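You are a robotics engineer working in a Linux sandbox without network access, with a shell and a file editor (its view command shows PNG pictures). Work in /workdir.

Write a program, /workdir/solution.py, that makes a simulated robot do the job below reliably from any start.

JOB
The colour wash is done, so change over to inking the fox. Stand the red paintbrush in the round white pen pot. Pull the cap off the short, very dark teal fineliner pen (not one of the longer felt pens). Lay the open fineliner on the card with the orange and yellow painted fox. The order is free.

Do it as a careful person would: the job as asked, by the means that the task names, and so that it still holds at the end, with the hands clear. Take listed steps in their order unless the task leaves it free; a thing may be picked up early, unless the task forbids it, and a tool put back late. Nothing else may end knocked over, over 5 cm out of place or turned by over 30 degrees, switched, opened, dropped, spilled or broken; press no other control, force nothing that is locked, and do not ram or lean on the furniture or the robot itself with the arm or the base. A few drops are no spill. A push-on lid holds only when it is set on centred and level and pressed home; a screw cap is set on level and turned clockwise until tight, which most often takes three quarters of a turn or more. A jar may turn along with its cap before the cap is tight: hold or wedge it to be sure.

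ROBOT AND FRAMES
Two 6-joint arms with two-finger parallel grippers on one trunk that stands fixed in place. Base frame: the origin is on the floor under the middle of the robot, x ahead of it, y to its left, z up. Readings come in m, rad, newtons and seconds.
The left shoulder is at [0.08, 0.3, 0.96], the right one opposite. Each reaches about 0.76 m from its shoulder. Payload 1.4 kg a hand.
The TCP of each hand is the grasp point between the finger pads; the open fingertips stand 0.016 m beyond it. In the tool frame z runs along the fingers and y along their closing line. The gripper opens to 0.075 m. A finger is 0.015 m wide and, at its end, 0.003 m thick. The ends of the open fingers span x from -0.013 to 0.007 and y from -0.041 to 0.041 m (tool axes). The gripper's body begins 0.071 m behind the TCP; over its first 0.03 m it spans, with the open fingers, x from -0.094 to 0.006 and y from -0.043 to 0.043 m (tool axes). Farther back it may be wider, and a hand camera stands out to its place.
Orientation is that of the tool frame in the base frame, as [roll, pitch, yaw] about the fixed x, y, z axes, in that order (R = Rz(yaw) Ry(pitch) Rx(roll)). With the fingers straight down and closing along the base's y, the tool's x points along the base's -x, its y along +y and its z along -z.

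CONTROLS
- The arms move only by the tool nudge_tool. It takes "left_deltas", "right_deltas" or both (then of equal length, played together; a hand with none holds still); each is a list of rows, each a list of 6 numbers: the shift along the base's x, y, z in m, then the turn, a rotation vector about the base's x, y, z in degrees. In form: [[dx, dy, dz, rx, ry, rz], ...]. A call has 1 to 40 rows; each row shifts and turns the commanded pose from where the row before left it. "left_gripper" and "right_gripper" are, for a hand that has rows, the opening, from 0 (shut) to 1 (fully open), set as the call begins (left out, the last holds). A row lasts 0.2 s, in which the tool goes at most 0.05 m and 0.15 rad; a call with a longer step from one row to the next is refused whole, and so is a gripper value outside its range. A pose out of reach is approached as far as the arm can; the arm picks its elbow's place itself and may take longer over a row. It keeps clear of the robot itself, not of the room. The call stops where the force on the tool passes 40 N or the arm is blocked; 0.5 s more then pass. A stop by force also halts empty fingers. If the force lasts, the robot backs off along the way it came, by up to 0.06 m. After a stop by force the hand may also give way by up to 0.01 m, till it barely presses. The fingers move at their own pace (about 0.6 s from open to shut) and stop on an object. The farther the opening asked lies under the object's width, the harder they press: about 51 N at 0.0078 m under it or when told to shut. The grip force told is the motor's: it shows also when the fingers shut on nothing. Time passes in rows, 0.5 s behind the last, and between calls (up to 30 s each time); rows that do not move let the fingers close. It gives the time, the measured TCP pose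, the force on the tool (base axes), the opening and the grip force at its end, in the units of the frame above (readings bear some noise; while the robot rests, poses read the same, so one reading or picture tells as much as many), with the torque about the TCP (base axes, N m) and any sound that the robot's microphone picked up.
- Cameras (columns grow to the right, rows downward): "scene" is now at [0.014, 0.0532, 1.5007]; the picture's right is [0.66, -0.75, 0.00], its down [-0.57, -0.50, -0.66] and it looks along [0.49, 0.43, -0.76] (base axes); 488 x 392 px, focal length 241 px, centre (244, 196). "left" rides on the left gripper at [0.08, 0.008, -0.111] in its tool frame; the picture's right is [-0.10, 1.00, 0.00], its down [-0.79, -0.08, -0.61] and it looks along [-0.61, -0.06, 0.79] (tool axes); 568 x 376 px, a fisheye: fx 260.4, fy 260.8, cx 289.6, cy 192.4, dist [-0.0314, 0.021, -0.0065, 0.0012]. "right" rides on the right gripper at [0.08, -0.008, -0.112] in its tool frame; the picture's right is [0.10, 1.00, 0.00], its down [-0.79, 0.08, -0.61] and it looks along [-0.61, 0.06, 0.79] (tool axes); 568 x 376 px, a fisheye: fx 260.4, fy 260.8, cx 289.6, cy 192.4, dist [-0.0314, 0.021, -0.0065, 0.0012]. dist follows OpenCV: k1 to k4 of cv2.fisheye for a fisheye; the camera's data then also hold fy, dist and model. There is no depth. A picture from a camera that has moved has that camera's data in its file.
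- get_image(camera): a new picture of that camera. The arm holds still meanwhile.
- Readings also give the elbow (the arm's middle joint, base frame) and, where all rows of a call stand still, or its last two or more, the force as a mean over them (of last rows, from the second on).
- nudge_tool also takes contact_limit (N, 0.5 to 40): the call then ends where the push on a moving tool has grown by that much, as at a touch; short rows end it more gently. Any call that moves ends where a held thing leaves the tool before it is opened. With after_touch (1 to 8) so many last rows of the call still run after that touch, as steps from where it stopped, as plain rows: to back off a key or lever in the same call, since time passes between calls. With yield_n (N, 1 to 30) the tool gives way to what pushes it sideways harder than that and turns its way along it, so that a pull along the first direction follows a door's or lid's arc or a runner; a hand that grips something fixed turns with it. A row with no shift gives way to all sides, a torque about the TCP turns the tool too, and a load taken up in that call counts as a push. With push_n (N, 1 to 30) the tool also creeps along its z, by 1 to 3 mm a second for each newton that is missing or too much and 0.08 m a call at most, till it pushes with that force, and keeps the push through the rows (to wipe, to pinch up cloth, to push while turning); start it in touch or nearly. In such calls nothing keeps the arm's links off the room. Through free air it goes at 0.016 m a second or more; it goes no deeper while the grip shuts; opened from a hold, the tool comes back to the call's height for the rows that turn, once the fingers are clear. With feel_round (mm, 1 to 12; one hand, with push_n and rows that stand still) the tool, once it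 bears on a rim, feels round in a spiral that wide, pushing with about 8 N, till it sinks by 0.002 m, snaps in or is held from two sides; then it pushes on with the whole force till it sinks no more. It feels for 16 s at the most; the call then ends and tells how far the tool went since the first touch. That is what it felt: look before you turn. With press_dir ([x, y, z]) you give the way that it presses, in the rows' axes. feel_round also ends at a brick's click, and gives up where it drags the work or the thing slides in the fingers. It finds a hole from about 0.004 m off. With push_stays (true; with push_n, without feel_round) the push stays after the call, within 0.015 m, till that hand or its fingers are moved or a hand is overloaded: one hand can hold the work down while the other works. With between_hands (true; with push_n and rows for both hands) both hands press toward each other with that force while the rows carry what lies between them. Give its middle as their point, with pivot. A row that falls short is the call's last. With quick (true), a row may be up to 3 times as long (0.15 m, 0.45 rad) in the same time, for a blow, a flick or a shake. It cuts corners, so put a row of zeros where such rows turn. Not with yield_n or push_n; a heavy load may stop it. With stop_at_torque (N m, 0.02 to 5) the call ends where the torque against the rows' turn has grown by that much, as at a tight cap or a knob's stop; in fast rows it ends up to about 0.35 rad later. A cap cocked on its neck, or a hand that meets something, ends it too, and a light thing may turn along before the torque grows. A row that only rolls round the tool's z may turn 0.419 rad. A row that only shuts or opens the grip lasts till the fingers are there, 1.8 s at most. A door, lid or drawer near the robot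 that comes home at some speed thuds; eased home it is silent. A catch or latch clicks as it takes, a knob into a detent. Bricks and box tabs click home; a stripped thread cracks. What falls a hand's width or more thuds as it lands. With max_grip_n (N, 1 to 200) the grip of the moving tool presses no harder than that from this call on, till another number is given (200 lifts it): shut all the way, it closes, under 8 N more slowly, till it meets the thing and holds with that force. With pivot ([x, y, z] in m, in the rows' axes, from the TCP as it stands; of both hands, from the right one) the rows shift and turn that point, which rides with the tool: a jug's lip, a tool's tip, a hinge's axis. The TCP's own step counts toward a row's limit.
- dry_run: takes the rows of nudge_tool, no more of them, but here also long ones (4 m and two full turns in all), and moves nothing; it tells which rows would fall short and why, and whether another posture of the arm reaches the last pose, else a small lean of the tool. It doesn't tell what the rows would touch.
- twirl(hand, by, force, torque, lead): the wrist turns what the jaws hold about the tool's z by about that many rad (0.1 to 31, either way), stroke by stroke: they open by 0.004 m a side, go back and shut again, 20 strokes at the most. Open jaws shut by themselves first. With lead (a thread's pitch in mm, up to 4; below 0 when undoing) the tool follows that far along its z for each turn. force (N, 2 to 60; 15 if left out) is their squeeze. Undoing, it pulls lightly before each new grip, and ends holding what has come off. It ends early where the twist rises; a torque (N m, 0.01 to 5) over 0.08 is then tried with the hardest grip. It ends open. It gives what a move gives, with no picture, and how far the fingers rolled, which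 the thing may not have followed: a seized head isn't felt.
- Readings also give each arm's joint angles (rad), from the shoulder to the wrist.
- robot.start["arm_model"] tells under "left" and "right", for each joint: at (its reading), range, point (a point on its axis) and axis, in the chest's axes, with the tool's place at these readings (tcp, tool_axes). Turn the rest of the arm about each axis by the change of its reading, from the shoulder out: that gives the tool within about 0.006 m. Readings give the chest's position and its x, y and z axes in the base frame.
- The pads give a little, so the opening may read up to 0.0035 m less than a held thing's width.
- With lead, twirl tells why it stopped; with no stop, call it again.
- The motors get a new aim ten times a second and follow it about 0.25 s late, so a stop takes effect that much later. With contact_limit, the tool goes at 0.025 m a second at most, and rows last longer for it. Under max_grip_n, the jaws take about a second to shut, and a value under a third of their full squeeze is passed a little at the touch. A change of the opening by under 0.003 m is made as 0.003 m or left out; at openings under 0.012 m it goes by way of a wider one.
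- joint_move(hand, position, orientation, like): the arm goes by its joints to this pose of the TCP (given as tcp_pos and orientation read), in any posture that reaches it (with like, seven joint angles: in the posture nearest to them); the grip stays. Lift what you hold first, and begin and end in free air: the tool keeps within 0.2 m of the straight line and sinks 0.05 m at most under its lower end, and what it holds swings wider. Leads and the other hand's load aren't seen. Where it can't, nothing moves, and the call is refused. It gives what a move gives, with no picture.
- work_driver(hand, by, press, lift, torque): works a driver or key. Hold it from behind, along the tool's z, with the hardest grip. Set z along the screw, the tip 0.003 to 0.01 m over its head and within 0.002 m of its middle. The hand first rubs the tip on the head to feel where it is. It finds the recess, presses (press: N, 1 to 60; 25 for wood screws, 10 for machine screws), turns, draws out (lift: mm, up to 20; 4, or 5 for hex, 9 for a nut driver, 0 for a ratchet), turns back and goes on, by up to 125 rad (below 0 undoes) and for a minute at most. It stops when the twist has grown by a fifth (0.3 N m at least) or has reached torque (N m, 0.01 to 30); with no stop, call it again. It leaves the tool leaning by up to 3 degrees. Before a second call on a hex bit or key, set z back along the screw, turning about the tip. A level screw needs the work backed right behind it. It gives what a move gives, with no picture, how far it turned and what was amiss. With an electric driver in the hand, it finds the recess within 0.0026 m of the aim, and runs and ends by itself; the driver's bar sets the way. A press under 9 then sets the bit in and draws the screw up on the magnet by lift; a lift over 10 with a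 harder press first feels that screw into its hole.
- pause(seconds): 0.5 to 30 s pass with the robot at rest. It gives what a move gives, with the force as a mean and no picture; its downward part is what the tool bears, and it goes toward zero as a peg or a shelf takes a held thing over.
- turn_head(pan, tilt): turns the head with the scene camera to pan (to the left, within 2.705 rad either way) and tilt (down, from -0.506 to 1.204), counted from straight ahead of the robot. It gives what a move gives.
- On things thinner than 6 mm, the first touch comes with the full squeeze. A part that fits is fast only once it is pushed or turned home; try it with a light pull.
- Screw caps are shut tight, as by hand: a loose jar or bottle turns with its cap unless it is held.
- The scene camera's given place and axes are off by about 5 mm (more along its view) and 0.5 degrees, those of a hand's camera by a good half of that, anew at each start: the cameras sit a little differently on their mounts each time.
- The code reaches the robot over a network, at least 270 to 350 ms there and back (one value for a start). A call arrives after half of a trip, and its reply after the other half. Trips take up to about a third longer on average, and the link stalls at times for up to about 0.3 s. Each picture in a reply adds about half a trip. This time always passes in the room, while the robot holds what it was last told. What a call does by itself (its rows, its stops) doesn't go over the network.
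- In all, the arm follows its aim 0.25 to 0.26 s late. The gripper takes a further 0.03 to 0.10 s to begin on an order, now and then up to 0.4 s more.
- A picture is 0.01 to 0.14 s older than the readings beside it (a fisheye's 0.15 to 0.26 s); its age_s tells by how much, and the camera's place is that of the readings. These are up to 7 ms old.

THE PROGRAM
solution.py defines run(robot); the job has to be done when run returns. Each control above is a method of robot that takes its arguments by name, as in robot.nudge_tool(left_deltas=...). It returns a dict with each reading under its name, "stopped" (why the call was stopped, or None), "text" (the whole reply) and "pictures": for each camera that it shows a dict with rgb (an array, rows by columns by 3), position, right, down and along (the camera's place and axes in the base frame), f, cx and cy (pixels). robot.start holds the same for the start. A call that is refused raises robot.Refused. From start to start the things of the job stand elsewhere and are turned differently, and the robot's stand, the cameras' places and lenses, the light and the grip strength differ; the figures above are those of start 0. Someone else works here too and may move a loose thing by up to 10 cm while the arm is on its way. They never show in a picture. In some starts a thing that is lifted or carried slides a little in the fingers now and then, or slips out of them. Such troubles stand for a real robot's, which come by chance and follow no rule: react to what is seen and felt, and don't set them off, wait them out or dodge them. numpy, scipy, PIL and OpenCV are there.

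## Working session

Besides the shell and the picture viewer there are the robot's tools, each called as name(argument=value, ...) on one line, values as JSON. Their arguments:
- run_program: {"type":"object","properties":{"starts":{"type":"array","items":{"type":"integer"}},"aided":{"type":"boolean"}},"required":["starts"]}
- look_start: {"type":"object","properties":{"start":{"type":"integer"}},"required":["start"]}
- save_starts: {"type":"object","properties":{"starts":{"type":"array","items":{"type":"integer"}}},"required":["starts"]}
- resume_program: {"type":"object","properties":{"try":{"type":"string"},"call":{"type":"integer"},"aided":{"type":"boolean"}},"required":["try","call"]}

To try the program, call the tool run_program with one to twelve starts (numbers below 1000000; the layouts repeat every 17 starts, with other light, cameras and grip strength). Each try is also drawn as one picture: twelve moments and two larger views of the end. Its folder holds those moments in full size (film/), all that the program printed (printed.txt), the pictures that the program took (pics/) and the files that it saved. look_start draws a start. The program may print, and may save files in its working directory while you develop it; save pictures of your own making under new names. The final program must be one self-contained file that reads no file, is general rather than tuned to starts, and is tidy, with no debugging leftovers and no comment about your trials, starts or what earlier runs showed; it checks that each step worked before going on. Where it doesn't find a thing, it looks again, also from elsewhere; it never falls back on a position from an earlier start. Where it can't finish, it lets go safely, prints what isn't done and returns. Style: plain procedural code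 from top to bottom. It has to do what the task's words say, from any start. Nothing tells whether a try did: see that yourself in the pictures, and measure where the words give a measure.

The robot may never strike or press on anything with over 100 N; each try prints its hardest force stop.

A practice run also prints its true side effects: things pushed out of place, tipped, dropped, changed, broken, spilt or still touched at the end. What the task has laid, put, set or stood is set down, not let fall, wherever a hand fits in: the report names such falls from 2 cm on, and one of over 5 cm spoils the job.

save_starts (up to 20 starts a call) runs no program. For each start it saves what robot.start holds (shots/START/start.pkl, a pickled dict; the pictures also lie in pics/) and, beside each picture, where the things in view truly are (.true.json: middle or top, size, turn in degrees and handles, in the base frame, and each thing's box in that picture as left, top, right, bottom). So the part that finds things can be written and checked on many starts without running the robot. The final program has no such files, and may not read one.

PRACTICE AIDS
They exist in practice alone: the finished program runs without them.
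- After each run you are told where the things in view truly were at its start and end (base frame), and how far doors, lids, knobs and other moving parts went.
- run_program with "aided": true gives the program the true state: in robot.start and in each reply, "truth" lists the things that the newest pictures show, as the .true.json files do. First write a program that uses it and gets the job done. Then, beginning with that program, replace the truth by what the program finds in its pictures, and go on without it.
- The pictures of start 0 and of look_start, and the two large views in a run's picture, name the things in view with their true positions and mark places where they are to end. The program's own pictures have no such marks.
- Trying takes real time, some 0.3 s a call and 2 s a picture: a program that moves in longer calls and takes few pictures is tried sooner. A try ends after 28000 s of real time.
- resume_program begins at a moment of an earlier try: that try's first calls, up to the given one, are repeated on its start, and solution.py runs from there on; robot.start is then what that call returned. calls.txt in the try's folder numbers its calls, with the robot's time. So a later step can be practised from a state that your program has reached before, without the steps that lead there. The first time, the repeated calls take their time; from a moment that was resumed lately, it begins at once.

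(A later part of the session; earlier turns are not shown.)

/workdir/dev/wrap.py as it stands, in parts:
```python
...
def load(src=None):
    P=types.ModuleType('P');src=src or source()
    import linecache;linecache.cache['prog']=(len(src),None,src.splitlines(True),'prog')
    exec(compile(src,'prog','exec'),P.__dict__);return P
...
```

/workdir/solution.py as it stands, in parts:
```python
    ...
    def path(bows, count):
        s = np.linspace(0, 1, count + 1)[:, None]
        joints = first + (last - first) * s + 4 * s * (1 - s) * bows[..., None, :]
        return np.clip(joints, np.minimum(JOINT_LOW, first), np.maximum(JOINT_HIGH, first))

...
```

View /workdir/tmp/a.png

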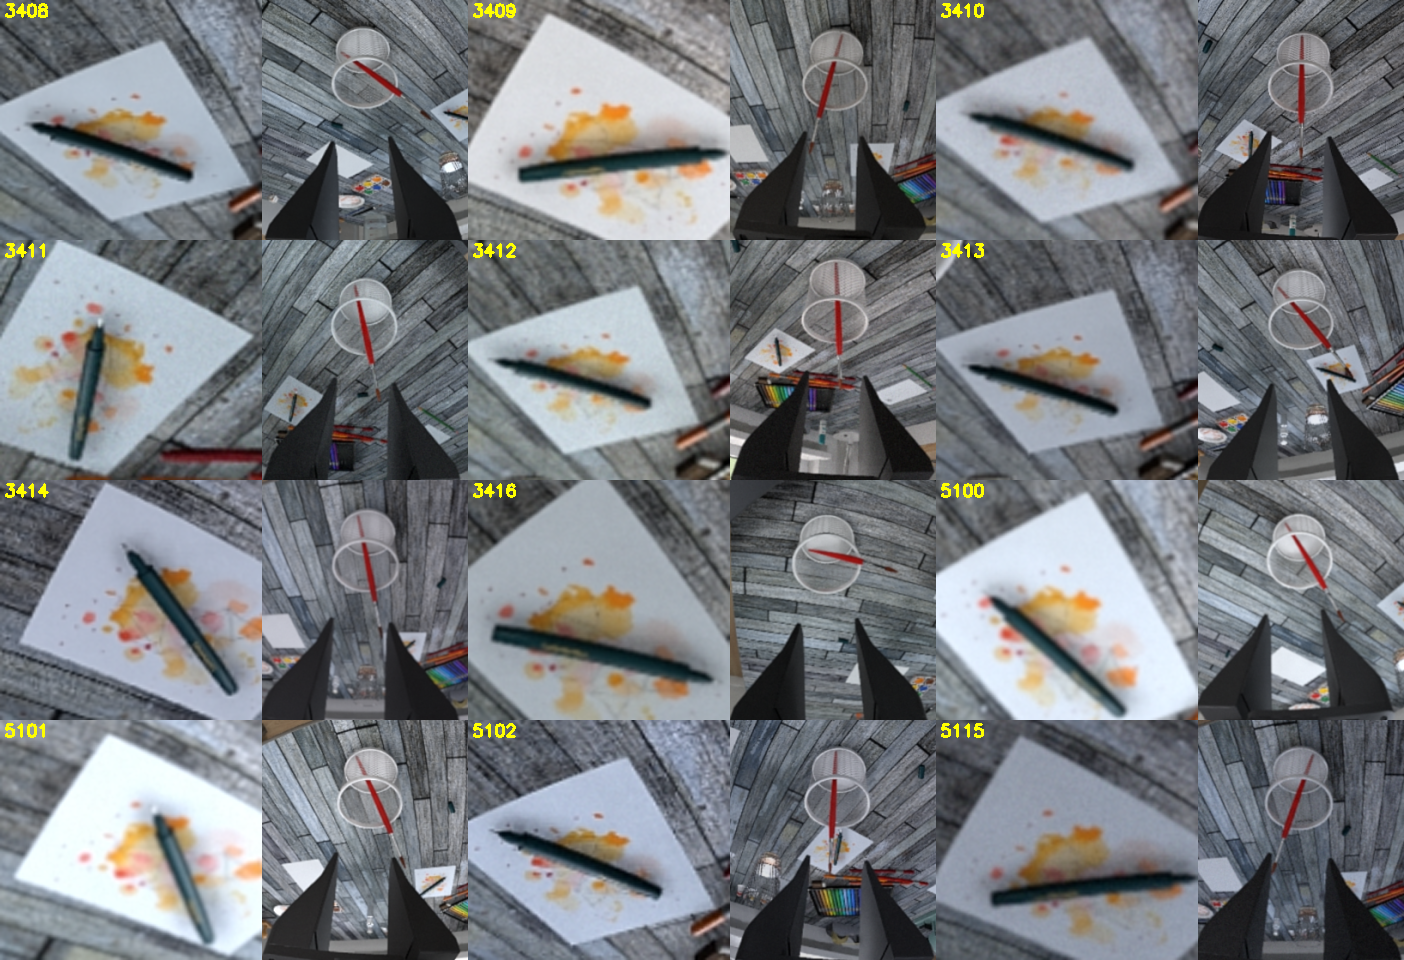

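run_program(starts=[408003,629021,94440,755554,209872,884016,56673,360617,515151,167903,969001,13218])

```text
start 408003: the program ran to its end; ended at 273 s after 124 calls; force stops 0; side effects: none; picture: runs/034_start408003/film.png
truly, at the start (base frame, m): red paintbrush middle [0.258, -0.22, 0.764], turned -90.0 degrees; pen pot middle [0.333, -0.066, 0.809], turned -160.0 degrees; fineliner middle [0.354, 0.07, 0.765], turned -90.0 degrees; painted fox card middle [0.63, -0.03, 0.76], turned -92.0 degrees; pencil middle [0.44, 0.28, 0.764], turned -87.0 degrees; blank card middle [0.535, -0.35, 0.76], turned -93.0 degrees; pencil sketch card middle [0.54, 0.328, 0.76], turned -86.0 degrees; scarlet pen cap middle [0.596, 0.237, 0.764], turned -157.0 degrees; clear ruler middle [0.562, 0.155, 0.761], turned -60.0 degrees; dark red pen cap middle [0.585, 0.162, 0.764], turned -146.0 degrees; fineliner cap middle [0.305, 0.071, 0.765], turned -90.0 degrees; salmon pen cap middle [0.627, 0.193, 0.764], turned -145.0 degrees; scarlet felt pen middle [0.623, 0.173, 0.764], turned -157.0 degrees; orange paint pan middle [0.665, -0.342, 0.766], turned -90.0 degrees; yellow paint pan middle [0.665, -0.38, 0.766], turned -50.0 degrees; red paint pan middle [0.665, -0.418, 0.766], turned -10.0 degrees
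truly, at the end (base frame, m): red paintbrush middle [0.351, -0.06, 0.84], turned -108.0 degrees; pen pot middle [0.333, -0.066, 0.809], turned -160.0 degrees; fineliner middle [0.639, -0.025, 0.766], turned -72.0 degrees; painted fox card middle [0.635, -0.027, 0.76], turned -92.0 degrees; pencil middle [0.44, 0.28, 0.764], turned -87.0 degrees; paper ball middle [0.48, -0.68, 0.775], turned -70.0 degrees
truly, parts that move: spray button slides from 0 (shut) to 5 (open) mm: -0 at the start, -0 to -0 on the way, -0 at the end
Done: pulling the cap off the fineliner.
Done: setting the cap down on the desk.
Done: laying the open fineliner on the fox card.
Done: standing the paintbrush in the pen pot.

start 629021: the program ran to its end; ended at 278 s after 125 calls; force stops 0; side effects: none; picture: runs/034_start629021/film.png
truly, at the start (base frame, m): red paintbrush middle [0.258, -0.07, 0.764], turned -90.0 degrees; pen pot middle [0.324, 0.149, 0.809], turned 158.0 degrees; fineliner middle [0.354, 0.22, 0.765], turned -90.0 degrees; painted fox card middle [0.63, 0.12, 0.76], turned -92.0 degrees; fineliner cap middle [0.305, 0.221, 0.765], turned -90.0 degrees; pencil middle [0.44, 0.43, 0.764], turned -87.0 degrees; clear ruler middle [0.562, 0.305, 0.761], turned -60.0 degrees; blank card middle [0.535, -0.2, 0.76], turned -93.0 degrees; dark red pen cap middle [0.585, 0.312, 0.764], turned -146.0 degrees; scarlet pen cap middle [0.596, 0.387, 0.764], turned -157.0 degrees; pencil sketch card middle [0.54, 0.478, 0.76], turned -86.0 degrees; scarlet felt pen middle [0.623, 0.323, 0.764], turned -157.0 degrees; salmon pen cap middle [0.627, 0.343, 0.764], turned -145.0 degrees; paper ball middle [0.48, -0.53, 0.775], turned -70.0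 degrees; dark red felt pen middle [0.623, 0.254, 0.764], turned -146.0 degrees; red paint pan middle [0.665, -0.268, 0.766], turned -10.0 degrees
truly, at the end (base frame, m): red paintbrush middle [0.332, 0.167, 0.84], turned -100.0 degrees; pen pot middle [0.324, 0.149, 0.809], turned 158.0 degrees; fineliner middle [0.633, 0.124, 0.765], turned 150.0 degrees; painted fox card middle [0.629, 0.121, 0.76], turned -92.0 degrees; pencil middle [0.44, 0.43, 0.764], turned -87.0 degrees; paper ball middle [0.48, -0.53, 0.775], turned -70.0 degrees; pencil sketch card middle [0.54, 0.478, 0.76], turned -86.0 degrees
truly, parts that move: spray button slides from 0 (shut) to 5 (open) mm: -0 at the start, -0 to -0 on the way, -0 at the end
Done: pulling the cap off the fineliner.
Done: setting the cap down on the desk.
Done: laying the open fineliner on the fox card.
Done: standing the paintbrush in the pen pot.

start 94440: the program ran to its end; ended at 271 s after 125 calls; force stops 0; side effects: none; picture: runs/034_start94440/film.png
truly, at the start (base frame, m): red paintbrush middle [0.308, -0.27, 0.764], turned -90.0 degrees; pen pot middle [0.338, -0.185, 0.809], turned 29.0 degrees; fineliner middle [0.404, 0.02, 0.765], turned -90.0 degrees; painted fox card middle [0.68, -0.08, 0.76], turned -92.0 degrees; pencil middle [0.49, 0.23, 0.764], turned -87.0 degrees; pencil sketch card middle [0.59, 0.278, 0.76], turned -86.0 degrees; blank card middle [0.585, -0.4, 0.76], turned -93.0 degrees; scarlet pen cap middle [0.646, 0.187, 0.764], turned -157.0 degrees; fineliner cap middle [0.355, 0.021, 0.765], turned -90.0 degrees; clear ruler middle [0.612, 0.105, 0.761], turned -60.0 degrees; dark red pen cap middle [0.635, 0.112, 0.764], turned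 -146.0 degrees; salmon pen cap middle [0.677, 0.143, 0.764], turned -145.0 degrees; orange paint pan middle [0.715, -0.392, 0.766], turned -90.0 degrees; scarlet felt pen middle [0.673, 0.123, 0.764], turned -157.0 degrees; fan switch middle [0.734, 0.387, 0.788], slid to 0.0 (shut 0.0, open 0.012); yellow paint pan middle [0.715, -0.43, 0.766], turned -50.0 degrees
truly, at the end (base frame, m): red paintbrush middle [0.413, -0.205, 0.841], turned -52.0 degrees; pen pot middle [0.403, -0.222, 0.809], turned 29.0 degrees; fineliner middle [0.667, -0.072, 0.765], turned -119.0 degrees; painted fox card middle [0.68, -0.08, 0.76], turned -92.0 degrees; pencil middle [0.49, 0.23, 0.764], turned -87.0 degrees
truly, parts that move: fan switch slides from 0 (shut) to 12 (open) mm: 0 at the start, 0 to 0 on the way, 0 at the end; fan rotor turns from 0 (shut) to 360 (open) degrees: 0 at the start, 0 to 0 on the way, 0 at the end; spray button slides from 0 (shut) to 5 (open) mm: -0 at the start, -0 to -0 on the way, -0 at the end
Done: pulling the cap off the fineliner.
Done: setting the cap down on the desk.
Done: laying the open fineliner on the fox card.
Done: standing the paintbrush in the pen pot.

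start 755554: the program ran to its end; ended at 258 s after 115 calls; force stops 0; side effects: none; picture: runs/034_start755554/film.png
truly, at the start (base frame, m): red paintbrush middle [0.308, -0.27, 0.764], turned -90.0 degrees; pen pot middle [0.342, -0.118, 0.809], turned -5.0 degrees; fineliner middle [0.404, 0.02, 0.765], turned -90.0 degrees; painted fox card middle [0.68, -0.08, 0.76], turned -92.0 degrees; pencil middle [0.49, 0.23, 0.764], turned -87.0 degrees; pencil sketch card middle [0.59, 0.278, 0.76], turned -86.0 degrees; blank card middle [0.585, -0.4, 0.76], turned -93.0 degrees; scarlet pen cap middle [0.646, 0.187, 0.764], turned -157.0 degrees; fineliner cap middle [0.355, 0.021, 0.765], turned -90.0 degrees; clear ruler middle [0.612, 0.105, 0.761], turned -60.0 degrees; dark red pen cap middle [0.635, 0.112, 0.764], turned -146.0 degrees; salmon pen cap middle [0.677, 0.143, 0.764], turned -145.0 degrees; orange paint pan middle [0.715, -0.392, 0.766], turned -90.0 degrees; scarlet felt pen middle [0.673, 0.123, 0.764], turned -157.0 degrees; fan switch middle [0.734, 0.387, 0.788], slid to 0.0 (shut 0.0, open 0.012); yellow paint pan middle [0.715, -0.43, 0.766], turned -50.0 degrees
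truly, at the end (base frame, m): red paintbrush middle [0.36, -0.121, 0.84], turned -31.0 degrees; pen pot middle [0.342, -0.118, 0.809], turned -5.0 degrees; fineliner middle [0.679, -0.075, 0.765], turned -120.0 degrees; painted fox card middle [0.68, -0.08, 0.76], turned -92.0 degrees
truly, parts that move: fan switch slides from 0 (shut) to 12 (open) mm: 0 at the start, 0 to 0 on the way, 0 at the end; fan rotor turns from 0 (shut) to 360 (open) degrees: 0 at the start, 0 to 0 on the way, 0 at the end; spray button slides from 0 (shut) to 5 (open) mm: -0 at the start, -0 to -0 on the way, -0 at the end
Done: pulling the cap off the fineliner.
Done: setting the cap down on the desk.
Done: laying the open fineliner on the fox card.
Done: standing the paintbrush in the pen pot.

start 209872: the program ran to its end; ended at 274 s after 123 calls; force stops 0; side effects: none; picture: runs/034_start209872/film.png
truly, at the start (base frame, m): red paintbrush middle [0.308, -0.17, 0.764], turned -90.0 degrees; pen pot middle [0.355, 0.045, 0.809], turned 100.0 degrees; fineliner middle [0.404, 0.12, 0.765], turned -90.0 degrees; painted fox card middle [0.68, 0.02, 0.76], turned -92.0 degrees; pencil middle [0.49, 0.33, 0.764], turned -87.0 degrees; fineliner cap middle [0.355, 0.121, 0.765], turned -90.0 degrees; blank card middle [0.585, -0.3, 0.76], turned -93.0 degrees; pencil sketch card middle [0.59, 0.378, 0.76], turned -86.0 degrees; clear ruler middle [0.612, 0.205, 0.761], turned -60.0 degrees; scarlet pen cap middle [0.646, 0.287, 0.764], turned -157.0 degrees; dark red pen cap middle [0.635, 0.212, 0.764], turned -146.0 degrees; salmon pen cap middle [0.677, 0.243, 0.764], turned -145.0 degrees; scarlet felt pen middle [0.673, 0.223, 0.764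], turned -157.0 degrees; orange paint pan middle [0.715, -0.292, 0.766], turned -90.0 degrees; yellow paint pan middle [0.715, -0.33, 0.766], turned -50.0 degrees; dark red felt pen middle [0.673, 0.154, 0.764], turned -146.0 degrees
truly, at the end (base frame, m): red paintbrush middle [0.368, 0.059, 0.841], turned 6.0 degrees; pen pot middle [0.355, 0.045, 0.809], turned 100.0 degrees; fineliner middle [0.671, 0.011, 0.766], turned -41.0 degrees; painted fox card middle [0.68, 0.02, 0.76], turned -92.0 degrees; pencil middle [0.49, 0.33, 0.764], turned -87.0 degrees
truly, parts that move: spray button slides from 0 (shut) to 5 (open) mm: -0 at the start, -0 to -0 on the way, -0 at the end
Done: pulling the cap off the fineliner.
Done: setting the cap down on the desk.
Done: laying the open fineliner on the fox card.
Done: standing the paintbrush in the pen pot.

start 884016: the program ran to its end; ended at 267 s after 129 calls; force stops 0; side effects: none; picture: runs/034_start884016/film.png
truly, at the start (base frame, m): red paintbrush middle [0.373, -0.009, 0.764], turned -45.0 degrees; pen pot middle [0.277, 0.185, 0.809], turned 165.0 degrees; fineliner middle [0.236, 0.264, 0.765], turned -45.0 degrees; painted fox card middle [0.502, 0.389, 0.76], turned -47.0 degrees; dark red felt pen middle [0.403, 0.479, 0.764], turned -101.0 degrees; clear ruler middle [0.323, 0.472, 0.761], turned -15.0 degrees; dark red pen cap middle [0.334, 0.493, 0.764], turned -101.0 degrees; orange felt pen middle [0.465, 0.499, 0.764], turned 73.0 degrees; fineliner cap middle [0.2, 0.23, 0.765], turned -45.0 degrees; orange pen cap middle [0.532, 0.479, 0.764], turned 73.0 degrees; scarlet felt pen middle [0.354, 0.527, 0.764], turned -112.0 degrees; salmon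 felt pen middle [0.411, 0.531, 0.764], turned -100.0 degrees; salmon pen cap middle [0.342, 0.544, 0.764], turned -100.0 degrees; water glass middle [0.657, 0.39, 0.817], turned -45.0 degrees; eraser middle [0.569, 0.507, 0.765], turned -7.0 degrees; scarlet pen cap middle [0.289, 0.554, 0.764], turned -112.0 degrees
truly, at the end (base frame, m): red paintbrush middle [0.27, 0.204, 0.841], turned -17.0 degrees; pen pot middle [0.277, 0.185, 0.809], turned 165.0 degrees; fineliner middle [0.499, 0.393, 0.765], turned 173.0 degrees; painted fox card middle [0.501, 0.389, 0.76], turned -47.0 degrees; pencil middle [0.148, 0.474, 0.764], turned -42.0 degrees; pencil sketch card middle [0.185, 0.578, 0.76], turned -41.0 degrees; scarlet pen cap middle [0.289, 0.554, 0.764], turned -112.0 degrees; clear ruler middle [0.323, 0.472, 0.761], turned -15.0 degrees; dark red pen cap middle [0.334, 0.493, 0.764], turned -101.0 degrees; salmon pen cap middle [0.342, 0.544, 0.764], turned -100.0 degrees; scarlet felt pen middle [0.354, 0.527, 0.764], turned -112.0 degrees; dark red felt pen middle [0.403, 0.479, 0.764], turned -101.0 degrees; salmon felt pen middle [0.411, 0.531, 0.764], turned -100.0 degrees; orange felt pen middle [0.465, 0.499, 0.764], turned 73.0 degrees; card drying fan middle [0.223, 0.795, 0.846], turned -45.0 degrees; plum felt pen middle [0.441, 0.629, 0.766], turned 173.0 degrees
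truly, parts that move: fan rotor turns from 0 (shut) to 360 (open) degrees: 0 at the start, 0 to 0 on the way, 0 at the end; fan switch slides from 0 (shut) to 12 (open) mm: 0 at the start, 0 to 0 on the way, 0 at the end; spray button slides from 0 (shut) to 5 (open) mm: -0 at the start, -0 to -0 on the way, -0 at the end
Done: pulling the cap off the fineliner.
Done: setting the cap down on the desk.
Done: laying the open fineliner on the fox card.
Done: standing the paintbrush in the pen pot.

start 56673: the program ran to its end; ended at 273 s after 122 calls; force stops 0; side effects: none; picture: runs/034_start56673/film.png
truly, at the start (base frame, m): red paintbrush middle [0.358, -0.12, 0.764], turned -90.0 degrees; pen pot middle [0.488, 0.029, 0.809], turned 113.0 degrees; fineliner middle [0.454, 0.17, 0.765], turned -90.0 degrees; painted fox card middle [0.73, 0.07, 0.76], turned -92.0 degrees; fineliner cap middle [0.405, 0.171, 0.765], turned -90.0 degrees; pencil middle [0.54, 0.38, 0.764], turned -87.0 degrees; blank card middle [0.635, -0.25, 0.76], turned -93.0 degrees; clear ruler middle [0.662, 0.255, 0.761], turned -60.0 degrees; pencil sketch card middle [0.64, 0.428, 0.76], turned -86.0 degrees; dark red pen cap middle [0.685, 0.262, 0.764], turned -146.0 degrees; scarlet pen cap middle [0.696, 0.337, 0.764], turned -157.0 degrees; paper ball middle [0.58, -0.58, 0.775], turned -70.0 degrees; scarlet felt pen middle [0.723, 0.273, 0.764], turned -157.0 degrees; dark red felt pen middle [0.723, 0.204, 0.764], turned -146.0 degrees; red paint pan middle [0.765, -0.318, 0.766], turned -10.0 degrees; yellow paint pan middle [0.765, -0.28, 0.766], turned -50.0 degrees
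truly, at the end (base frame, m): red paintbrush middle [0.498, 0.046, 0.84], turned -127.0 degrees; pen pot middle [0.488, 0.029, 0.809], turned 113.0 degrees; fineliner middle [0.718, 0.065, 0.766], turned -52.0 degrees; painted fox card middle [0.729, 0.071, 0.76], turned -92.0 degrees
truly, parts that move: spray button slides from 0 (shut) to 5 (open) mm: -0 at the start, -0 to -0 on the way, -0 at the end
Done: pulling the cap off the fineliner.
Done: setting the cap down on the desk.
Done: laying the open fineliner on the fox card.
Done: standing the paintbrush in the pen pot.

start 360617: the program ran to its end; ended at 269 s after 127 calls; force stops 0; side effects: none; picture: runs/034_start360617/film.png
truly, at the start (base frame, m): red paintbrush middle [0.358, -0.07, 0.764], turned -90.0 degrees; pen pot middle [0.502, 0.132, 0.809], turned 42.0 degrees; fineliner middle [0.454, 0.22, 0.765], turned -90.0 degrees; painted fox card middle [0.73, 0.12, 0.76], turned -92.0 degrees; fineliner cap middle [0.405, 0.221, 0.765], turned -90.0 degrees; pencil middle [0.54, 0.43, 0.764], turned -87.0 degrees; blank card middle [0.635, -0.2, 0.76], turned -93.0 degrees; clear ruler middle [0.662, 0.305, 0.761], turned -60.0 degrees; paper ball middle [0.58, -0.53, 0.775], turned -70.0 degrees; dark red pen cap middle [0.685, 0.312, 0.764], turned -146.0 degrees; pencil sketch card middle [0.64, 0.478, 0.76], turned -86.0 degrees; scarlet pen cap middle [0.696, 0.387, 0.764], turned -157.0 degrees; scarlet felt pen middle [0.723, 0.323, 0.764], turned -157.0 degrees; dark red felt pen middle [0.723, 0.254, 0.764], turned -146.0 degrees; red paint pan middle [0.765, -0.268, 0.766], turned -10.0 degrees; yellow paint pan middle [0.765, -0.23, 0.766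], turned -50.0 degrees
truly, at the end (base frame, m): red paintbrush middle [0.512, 0.148, 0.841], turned -157.0 degrees; pen pot middle [0.502, 0.132, 0.809], turned 42.0 degrees; fineliner middle [0.725, 0.114, 0.766], turned -53.0 degrees; painted fox card middle [0.73, 0.12, 0.76], turned -92.0 degrees
truly, parts that move: spray button slides from 0 (shut) to 5 (open) mm: -0 at the start, -0 to -0 on the way, -0 at the end
Done: pulling the cap off the fineliner.
Done: setting the cap down on the desk.
Done: laying the open fineliner on the fox card.
Done: standing the paintbrush in the pen pot.

start 515151: the program ran to its end; ended at 258 s after 120 calls; force stops 0; side effects: none; picture: runs/034_start515151/film.png
truly, at the start (base frame, m): red paintbrush middle [0.479, 0.097, 0.764], turned -45.0 degrees; pen pot middle [0.425, 0.274, 0.809], turned -20.0 degrees; fineliner middle [0.342, 0.37, 0.765], turned -45.0 degrees; painted fox card middle [0.608, 0.495, 0.76], turned -47.0 degrees; fineliner cap middle [0.306, 0.336, 0.765], turned -45.0 degrees; clear ruler middle [0.429, 0.578, 0.761], turned -15.0 degrees; dark red pen cap middle [0.44, 0.599, 0.764], turned -101.0 degrees; dark red felt pen middle [0.509, 0.585, 0.764], turned -101.0 degrees; pencil middle [0.255, 0.58, 0.764], turned -42.0 degrees; scarlet felt pen middle [0.46, 0.634, 0.764], turned -112.0 degrees; orange felt pen middle [0.571, 0.605, 0.764], turned 73.0 degrees; salmon pen cap middle [0.448, 0.65, 0.764], turned -100.0 degrees; salmon felt pen middle [0.517, 0.637, 0.764], turned -100.0 degrees; scarlet pen cap middle [0.395, 0.66, 0.764], turned -112.0 degrees; orange pen cap middle [0.638, 0.585, 0.764], turned 73.0 degrees; blank card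 middle [0.767, 0.202, 0.76], turned -48.0 degrees
truly, at the end (base frame, m): red paintbrush middle [0.439, 0.287, 0.84], turned -125.0 degrees; pen pot middle [0.425, 0.274, 0.809], turned -20.0 degrees; fineliner middle [0.6, 0.488, 0.765], turned -39.0 degrees; painted fox card middle [0.608, 0.495, 0.76], turned -47.0 degrees; pencil middle [0.255, 0.58, 0.764], turned -42.0 degrees; pencil sketch card middle [0.291, 0.684, 0.76], turned -41.0 degrees; clear ruler middle [0.429, 0.578, 0.761], turned -15.0 degrees; scarlet pen cap middle [0.395, 0.66, 0.764], turned -112.0 degrees; dark red pen cap middle [0.44, 0.599, 0.764], turned -101.0 degrees; salmon pen cap middle [0.448, 0.65, 0.764], turned -100.0 degrees; scarlet felt pen middle [0.46, 0.634, 0.764], turned -112.0 degrees; dark red felt pen middle [0.509, 0.585, 0.764], turned -101.0 degrees
truly, parts that move: spray button slides from 0 (shut) to 5 (open) mm: -0 at the start, -0 to -0 on the way, -0 at the end
Done: pulling the cap off the fineliner.
Done: setting the cap down on the desk.
Done: laying the open fineliner on the fox card.
Done: standing the paintbrush in the pen pot.

start 167903: the program ran to its end; ended at 277 s after 126 calls; force stops 0; side effects: none; picture: runs/034_start167903/film.png
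truly, at the start (base frame, m): red paintbrush middle [0.258, -0.27, 0.764], turned -90.0 degrees; pen pot middle [0.336, -0.108, 0.809], turned -128.0 degrees; fineliner middle [0.354, 0.02, 0.765], turned -90.0 degrees; painted fox card middle [0.63, -0.08, 0.76], turned -92.0 degrees; pencil middle [0.44, 0.23, 0.764], turned -87.0 degrees; pencil sketch card middle [0.54, 0.278, 0.76], turned -86.0 degrees; blank card middle [0.535, -0.4, 0.76], turned -93.0 degrees; scarlet pen cap middle [0.596, 0.187, 0.764], turned -157.0 degrees; clear ruler middle [0.562, 0.105, 0.761], turned -60.0 degrees; dark red pen cap middle [0.585, 0.112, 0.764], turned -146.0 degrees; salmon pen cap middle [0.627, 0.143, 0.764], turned -145.0 degrees; orange paint pan middle [0.665, -0.392, 0.766], turned -90.0 degrees; fan switch middle [0.684, 0.387, 0.788], slid to 0.0 (shut 0.0, open 0.012); fan rotor middle [0.698, 0.405, 0.875], turned to 0.0 degrees (shut 0.0, open 360.0); scarlet felt pen middle [0.623, 0.123, 0.764], turned -157.0 degrees; fineliner cap middle [0.305, 0.021, 0.765], turned -90.0 degrees
truly, at the end (base frame, m): red paintbrush middle [0.284, -0.068, 0.84], turned -60.0 degrees; pen pot middle [0.283, -0.087, 0.809], turned -127.0 degrees; fineliner middle [0.634, -0.078, 0.766], turned -71.0 degrees; painted fox card middle [0.632, -0.079, 0.76], turned -92.0 degrees; pencil middle [0.44, 0.23, 0.764], turned -87.0 degrees
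truly, parts that move: fan switch slides from 0 (shut) to 12 (open) mm: 0 at the start, 0 to 0 on the way, 0 at the end; fan rotor turns from 0 (shut) to 360 (open) degrees: 0 at the start, 0 to 0 on the way, 0 at the end; spray button slides from 0 (shut) to 5 (open) mm: -0 at the start, -0 to -0 on the way, -0 at the end
Done: pulling the cap off the fineliner.
Done: setting the cap down on the desk.
Done: laying the open fineliner on the fox card.
Done: standing the paintbrush in the pen pot.

start 969001: the program ran to its end; ended at 268 s after 122 calls; force stops 0; side effects: none; picture: runs/034_start969001/film.png
truly, at the start (base frame, m): red paintbrush middle [0.55, -0.185, 0.764], turned -45.0 degrees; pen pot middle [0.486, -0.103, 0.809], turned 130.0 degrees; fineliner middle [0.413, 0.088, 0.765], turned -45.0 degrees; painted fox card middle [0.679, 0.212, 0.76], turned -47.0 degrees; pencil middle [0.325, 0.297, 0.764], turned -42.0 degrees; scarlet pen cap middle [0.466, 0.377, 0.764], turned -112.0 degrees; clear ruler middle [0.5, 0.295, 0.761], turned -15.0 degrees; pencil sketch card middle [0.362, 0.402, 0.76], turned -41.0 degrees; dark red pen cap middle [0.511, 0.316, 0.764], turned -101.0 degrees; salmon pen cap middle [0.519, 0.367, 0.764], turned -100.0 degrees; scarlet felt pen middle [0.531, 0.351, 0.764], turned -112.0 degrees; dark red felt pen middle [0.579, 0.302, 0.764], turned -101.0 degrees; salmon felt pen middle [0.588, 0.355, 0.764], turned -100.0 degrees; orange felt pen middle [0.642, 0.323, 0.764], turned 73.0 degrees; fineliner cap middle [0.377, 0.054, 0.765], turned -45.0 degrees; plum felt pen middle [0.617, 0.452, 0.766], turned 173.0 degrees
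truly, at the end (base frame, m): red paintbrush middle [0.493, -0.085, 0.84], turned -40.0 degrees; pen pot middle [0.487, -0.103, 0.809], turned 130.0 degrees; fineliner middle [0.673, 0.213, 0.766], turned -86.0 degrees; painted fox card middle [0.679, 0.213, 0.76], turned -47.0 degrees; fan rotor middle [0.384, 0.603, 0.875], turned to 0.0 degrees (shut 0.0, open 360.0); pencil sketch card middle [0.362, 0.402, 0.76], turned -41.0 degrees; pencil middle [0.325, 0.297, 0.764], turned -42.0 degrees; card drying fan middle [0.399, 0.618, 0.846], turned -45.0 degrees; clear ruler middle [0.5, 0.295, 0.761], turned -15.0 degrees
truly, parts that move: fan rotor turns from 0 (shut) to 360 (open) degrees: 0 at the start, 0 to 0 on the way, 0 at the end; fan switch slides from 0 (shut) to 12 (open) mm: 0 at the start, 0 to 0 on the way, 0 at the end; spray button slides from 0 (shut) to 5 (open) mm: -0 at the start, -0 to -0 on the way, -0 at the end
Done: pulling the cap off the fineliner.
Done: setting the cap down on the desk.
Done: laying the open fineliner on the fox card.
Done: standing the paintbrush in the pen pot.

start 13218: the program ran to its end; ended at 271 s after 124 calls; force stops 0; side effects: none; picture: runs/034_start13218/film.png
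truly, at the start (base frame, m): red paintbrush middle [0.479, -0.185, 0.764], turned -45.0 degrees; pen pot middle [0.424, -0.049, 0.809], turned 17.0 degrees; fineliner middle [0.342, 0.088, 0.765], turned -45.0 degrees; painted fox card middle [0.608, 0.212, 0.76], turned -47.0 degrees; clear ruler middle [0.429, 0.295, 0.761], turned -15.0 degrees; dark red pen cap middle [0.44, 0.316, 0.764], turned -101.0 degrees; scarlet pen cap middle [0.395, 0.377, 0.764], turned -112.0 degrees; salmon pen cap middle [0.448, 0.367, 0.764], turned -100.0 degrees; scarlet felt pen middle [0.46, 0.351, 0.764], turned -112.0 degrees; dark red felt pen middle [0.509, 0.302, 0.764], turned -101.0 degrees; salmon felt pen middle [0.517, 0.355, 0.764], turned -100.0 degrees; pencil middle [0.255, 0.297, 0.764], turned -42.0 degrees; pencil sketch card middle [0.291, 0.402, 0.76], turned -41.0 degrees; orange felt pen middle [0.571, 0.323, 0.764], turned 73.0 degrees; plum felt pen middle [0.547, 0.452, 0.766], turned 173.0 degrees; violet felt pen middle [0.557, 0.451, 0.766], turned 173.0 degrees
truly, at the end (base frame, m): red paintbrush middle [0.443, -0.043, 0.84], turned -175.0 degrees; pen pot middle [0.424, -0.049, 0.809], turned 17.0 degrees; fineliner middle [0.606, 0.215, 0.765], turned 173.0 degrees; painted fox card middle [0.605, 0.213, 0.76], turned -47.0 degrees; fan rotor middle [0.313, 0.603, 0.875], turned to 0.0 degrees (shut 0.0, open 360.0); pencil sketch card middle [0.291, 0.402, 0.76], turned -41.0 degrees; card drying fan middle [0.329, 0.618, 0.846], turned -45.0 degrees; pencil middle [0.255, 0.297, 0.764], turned -42.0 degrees; clear ruler middle [0.429, 0.295, 0.761], turned -15.0 degrees; scarlet felt pen middle [0.46, 0.351, 0.764], turned -112.0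 degrees; desk lamp middle [0.364, 0.789, 0.988], turned -33.0 degrees
truly, parts that move: fan switch slides from 0 (shut) to 12 (open) mm: 0 at the start, 0 to 0 on the way, 0 at the end; fan rotor turns from 0 (shut) to 360 (open) degrees: 0 at the start, 0 to 0 on the way, 0 at the end; spray button slides from 0 (shut) to 5 (open) mm: -0 at the start, -0 to -0 on the way, -0 at the end
Done: pulling the cap off the fineliner.
Done: setting the cap down on the desk.
Done: laying the open fineliner on the fox card.
Done: standing the paintbrush in the pen pot.
```

```bash
cd /workdir/dev; python3 t32.py 034; cd ..; cmp solution.py dev/cand033.py && cmp solution.py runs/034_start13218/solution.py && echo "same file as run"; cp solution.py dev/good034.py; cat runs/034_*/printed.txt | sort | uniq -c; grep -n -i "trial\|start [0-9]\|debug\|earlier\|practice" solution.py | grep -v "trials\b\|trial\["
```

```text
same file as run
     12 Done: laying the open fineliner on the fox card.
     12 Done: pulling the cap off the fineliner.
     12 Done: setting the cap down on the desk.
     12 Done: standing the paintbrush in the pen pot.
362:    trial = dict(view, pose=guess)
364:        pairs = match_patches(job, trial, half, reach)
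```

View /workdir/tmp/a.png

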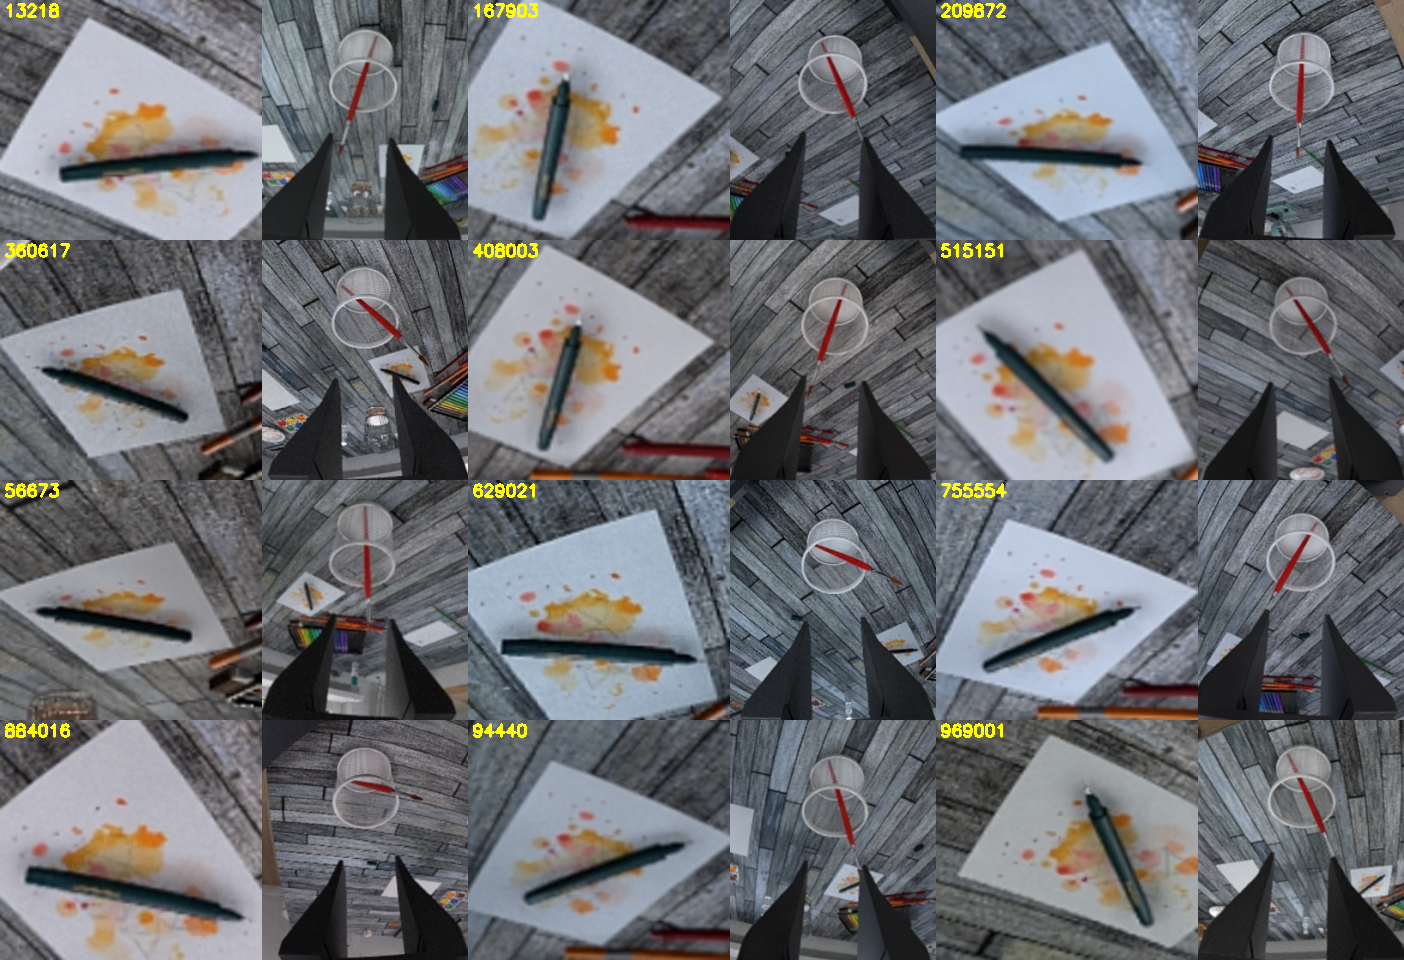

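```bash
cd /workdir/dev; cat > t33.py <<'E'
import glob,json,os
import numpy as np, cv2
cases={'033_start5102':(0.49,-0.105),'034_start94440':(0.37,-0.2),'034_start167903':(0.31,-0.1)}
rows=[]
for d,(x,y) in cases.items():
    tiles=[]
    for p in sorted(glob.glob(f'/workdir/runs/{d}/pics/*scene.png'))[3:]:
        j=json.load(open(p[:-4]+'.json')); im=cv2.imread(p)
        v=np.array([x,y,0.81])-j['position']
        c=int(j['cx']+j['f']*(v@j['right'])/(v@j['along'])); r=int(j['cy']+j['f']*(v@j['down'])/(v@j['along']))
        t=cv2.resize(im[r-50:r+50,c-50:c+50],(160,160),interpolation=cv2.INTER_CUBIC)
        cv2.drawMarker(t,(80,80),(0,255,0),0,6); cv2.putText(t,os.path.basename(p)[:3],(2,14),0,0.45,(0,255,255),1)
        tiles.append(t)
    tiles=(tiles+[0*tiles[0]]*18)[:18]
    rows+= [np.hstack(tiles[:9]),np.hstack(tiles[9:])]
cv2.imwrite('/workdir/tmp/a.png',np.vstack(rows))
E
python3 t33.py; cmp ../solution.py good034.py && echo same
```

```text
same
```

View /workdir/tmp/a.png

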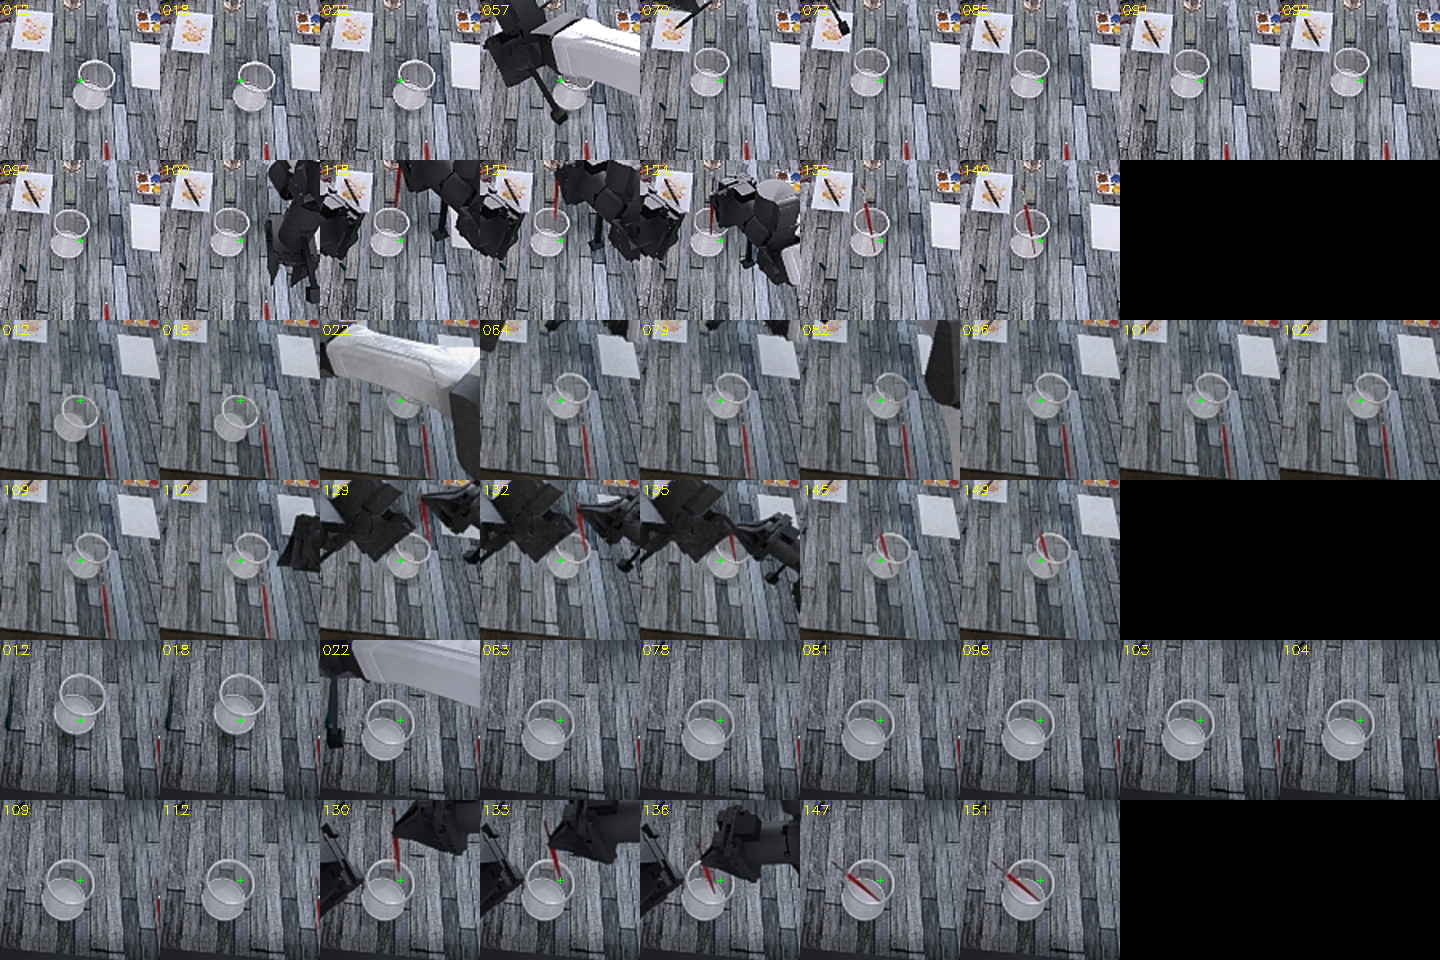

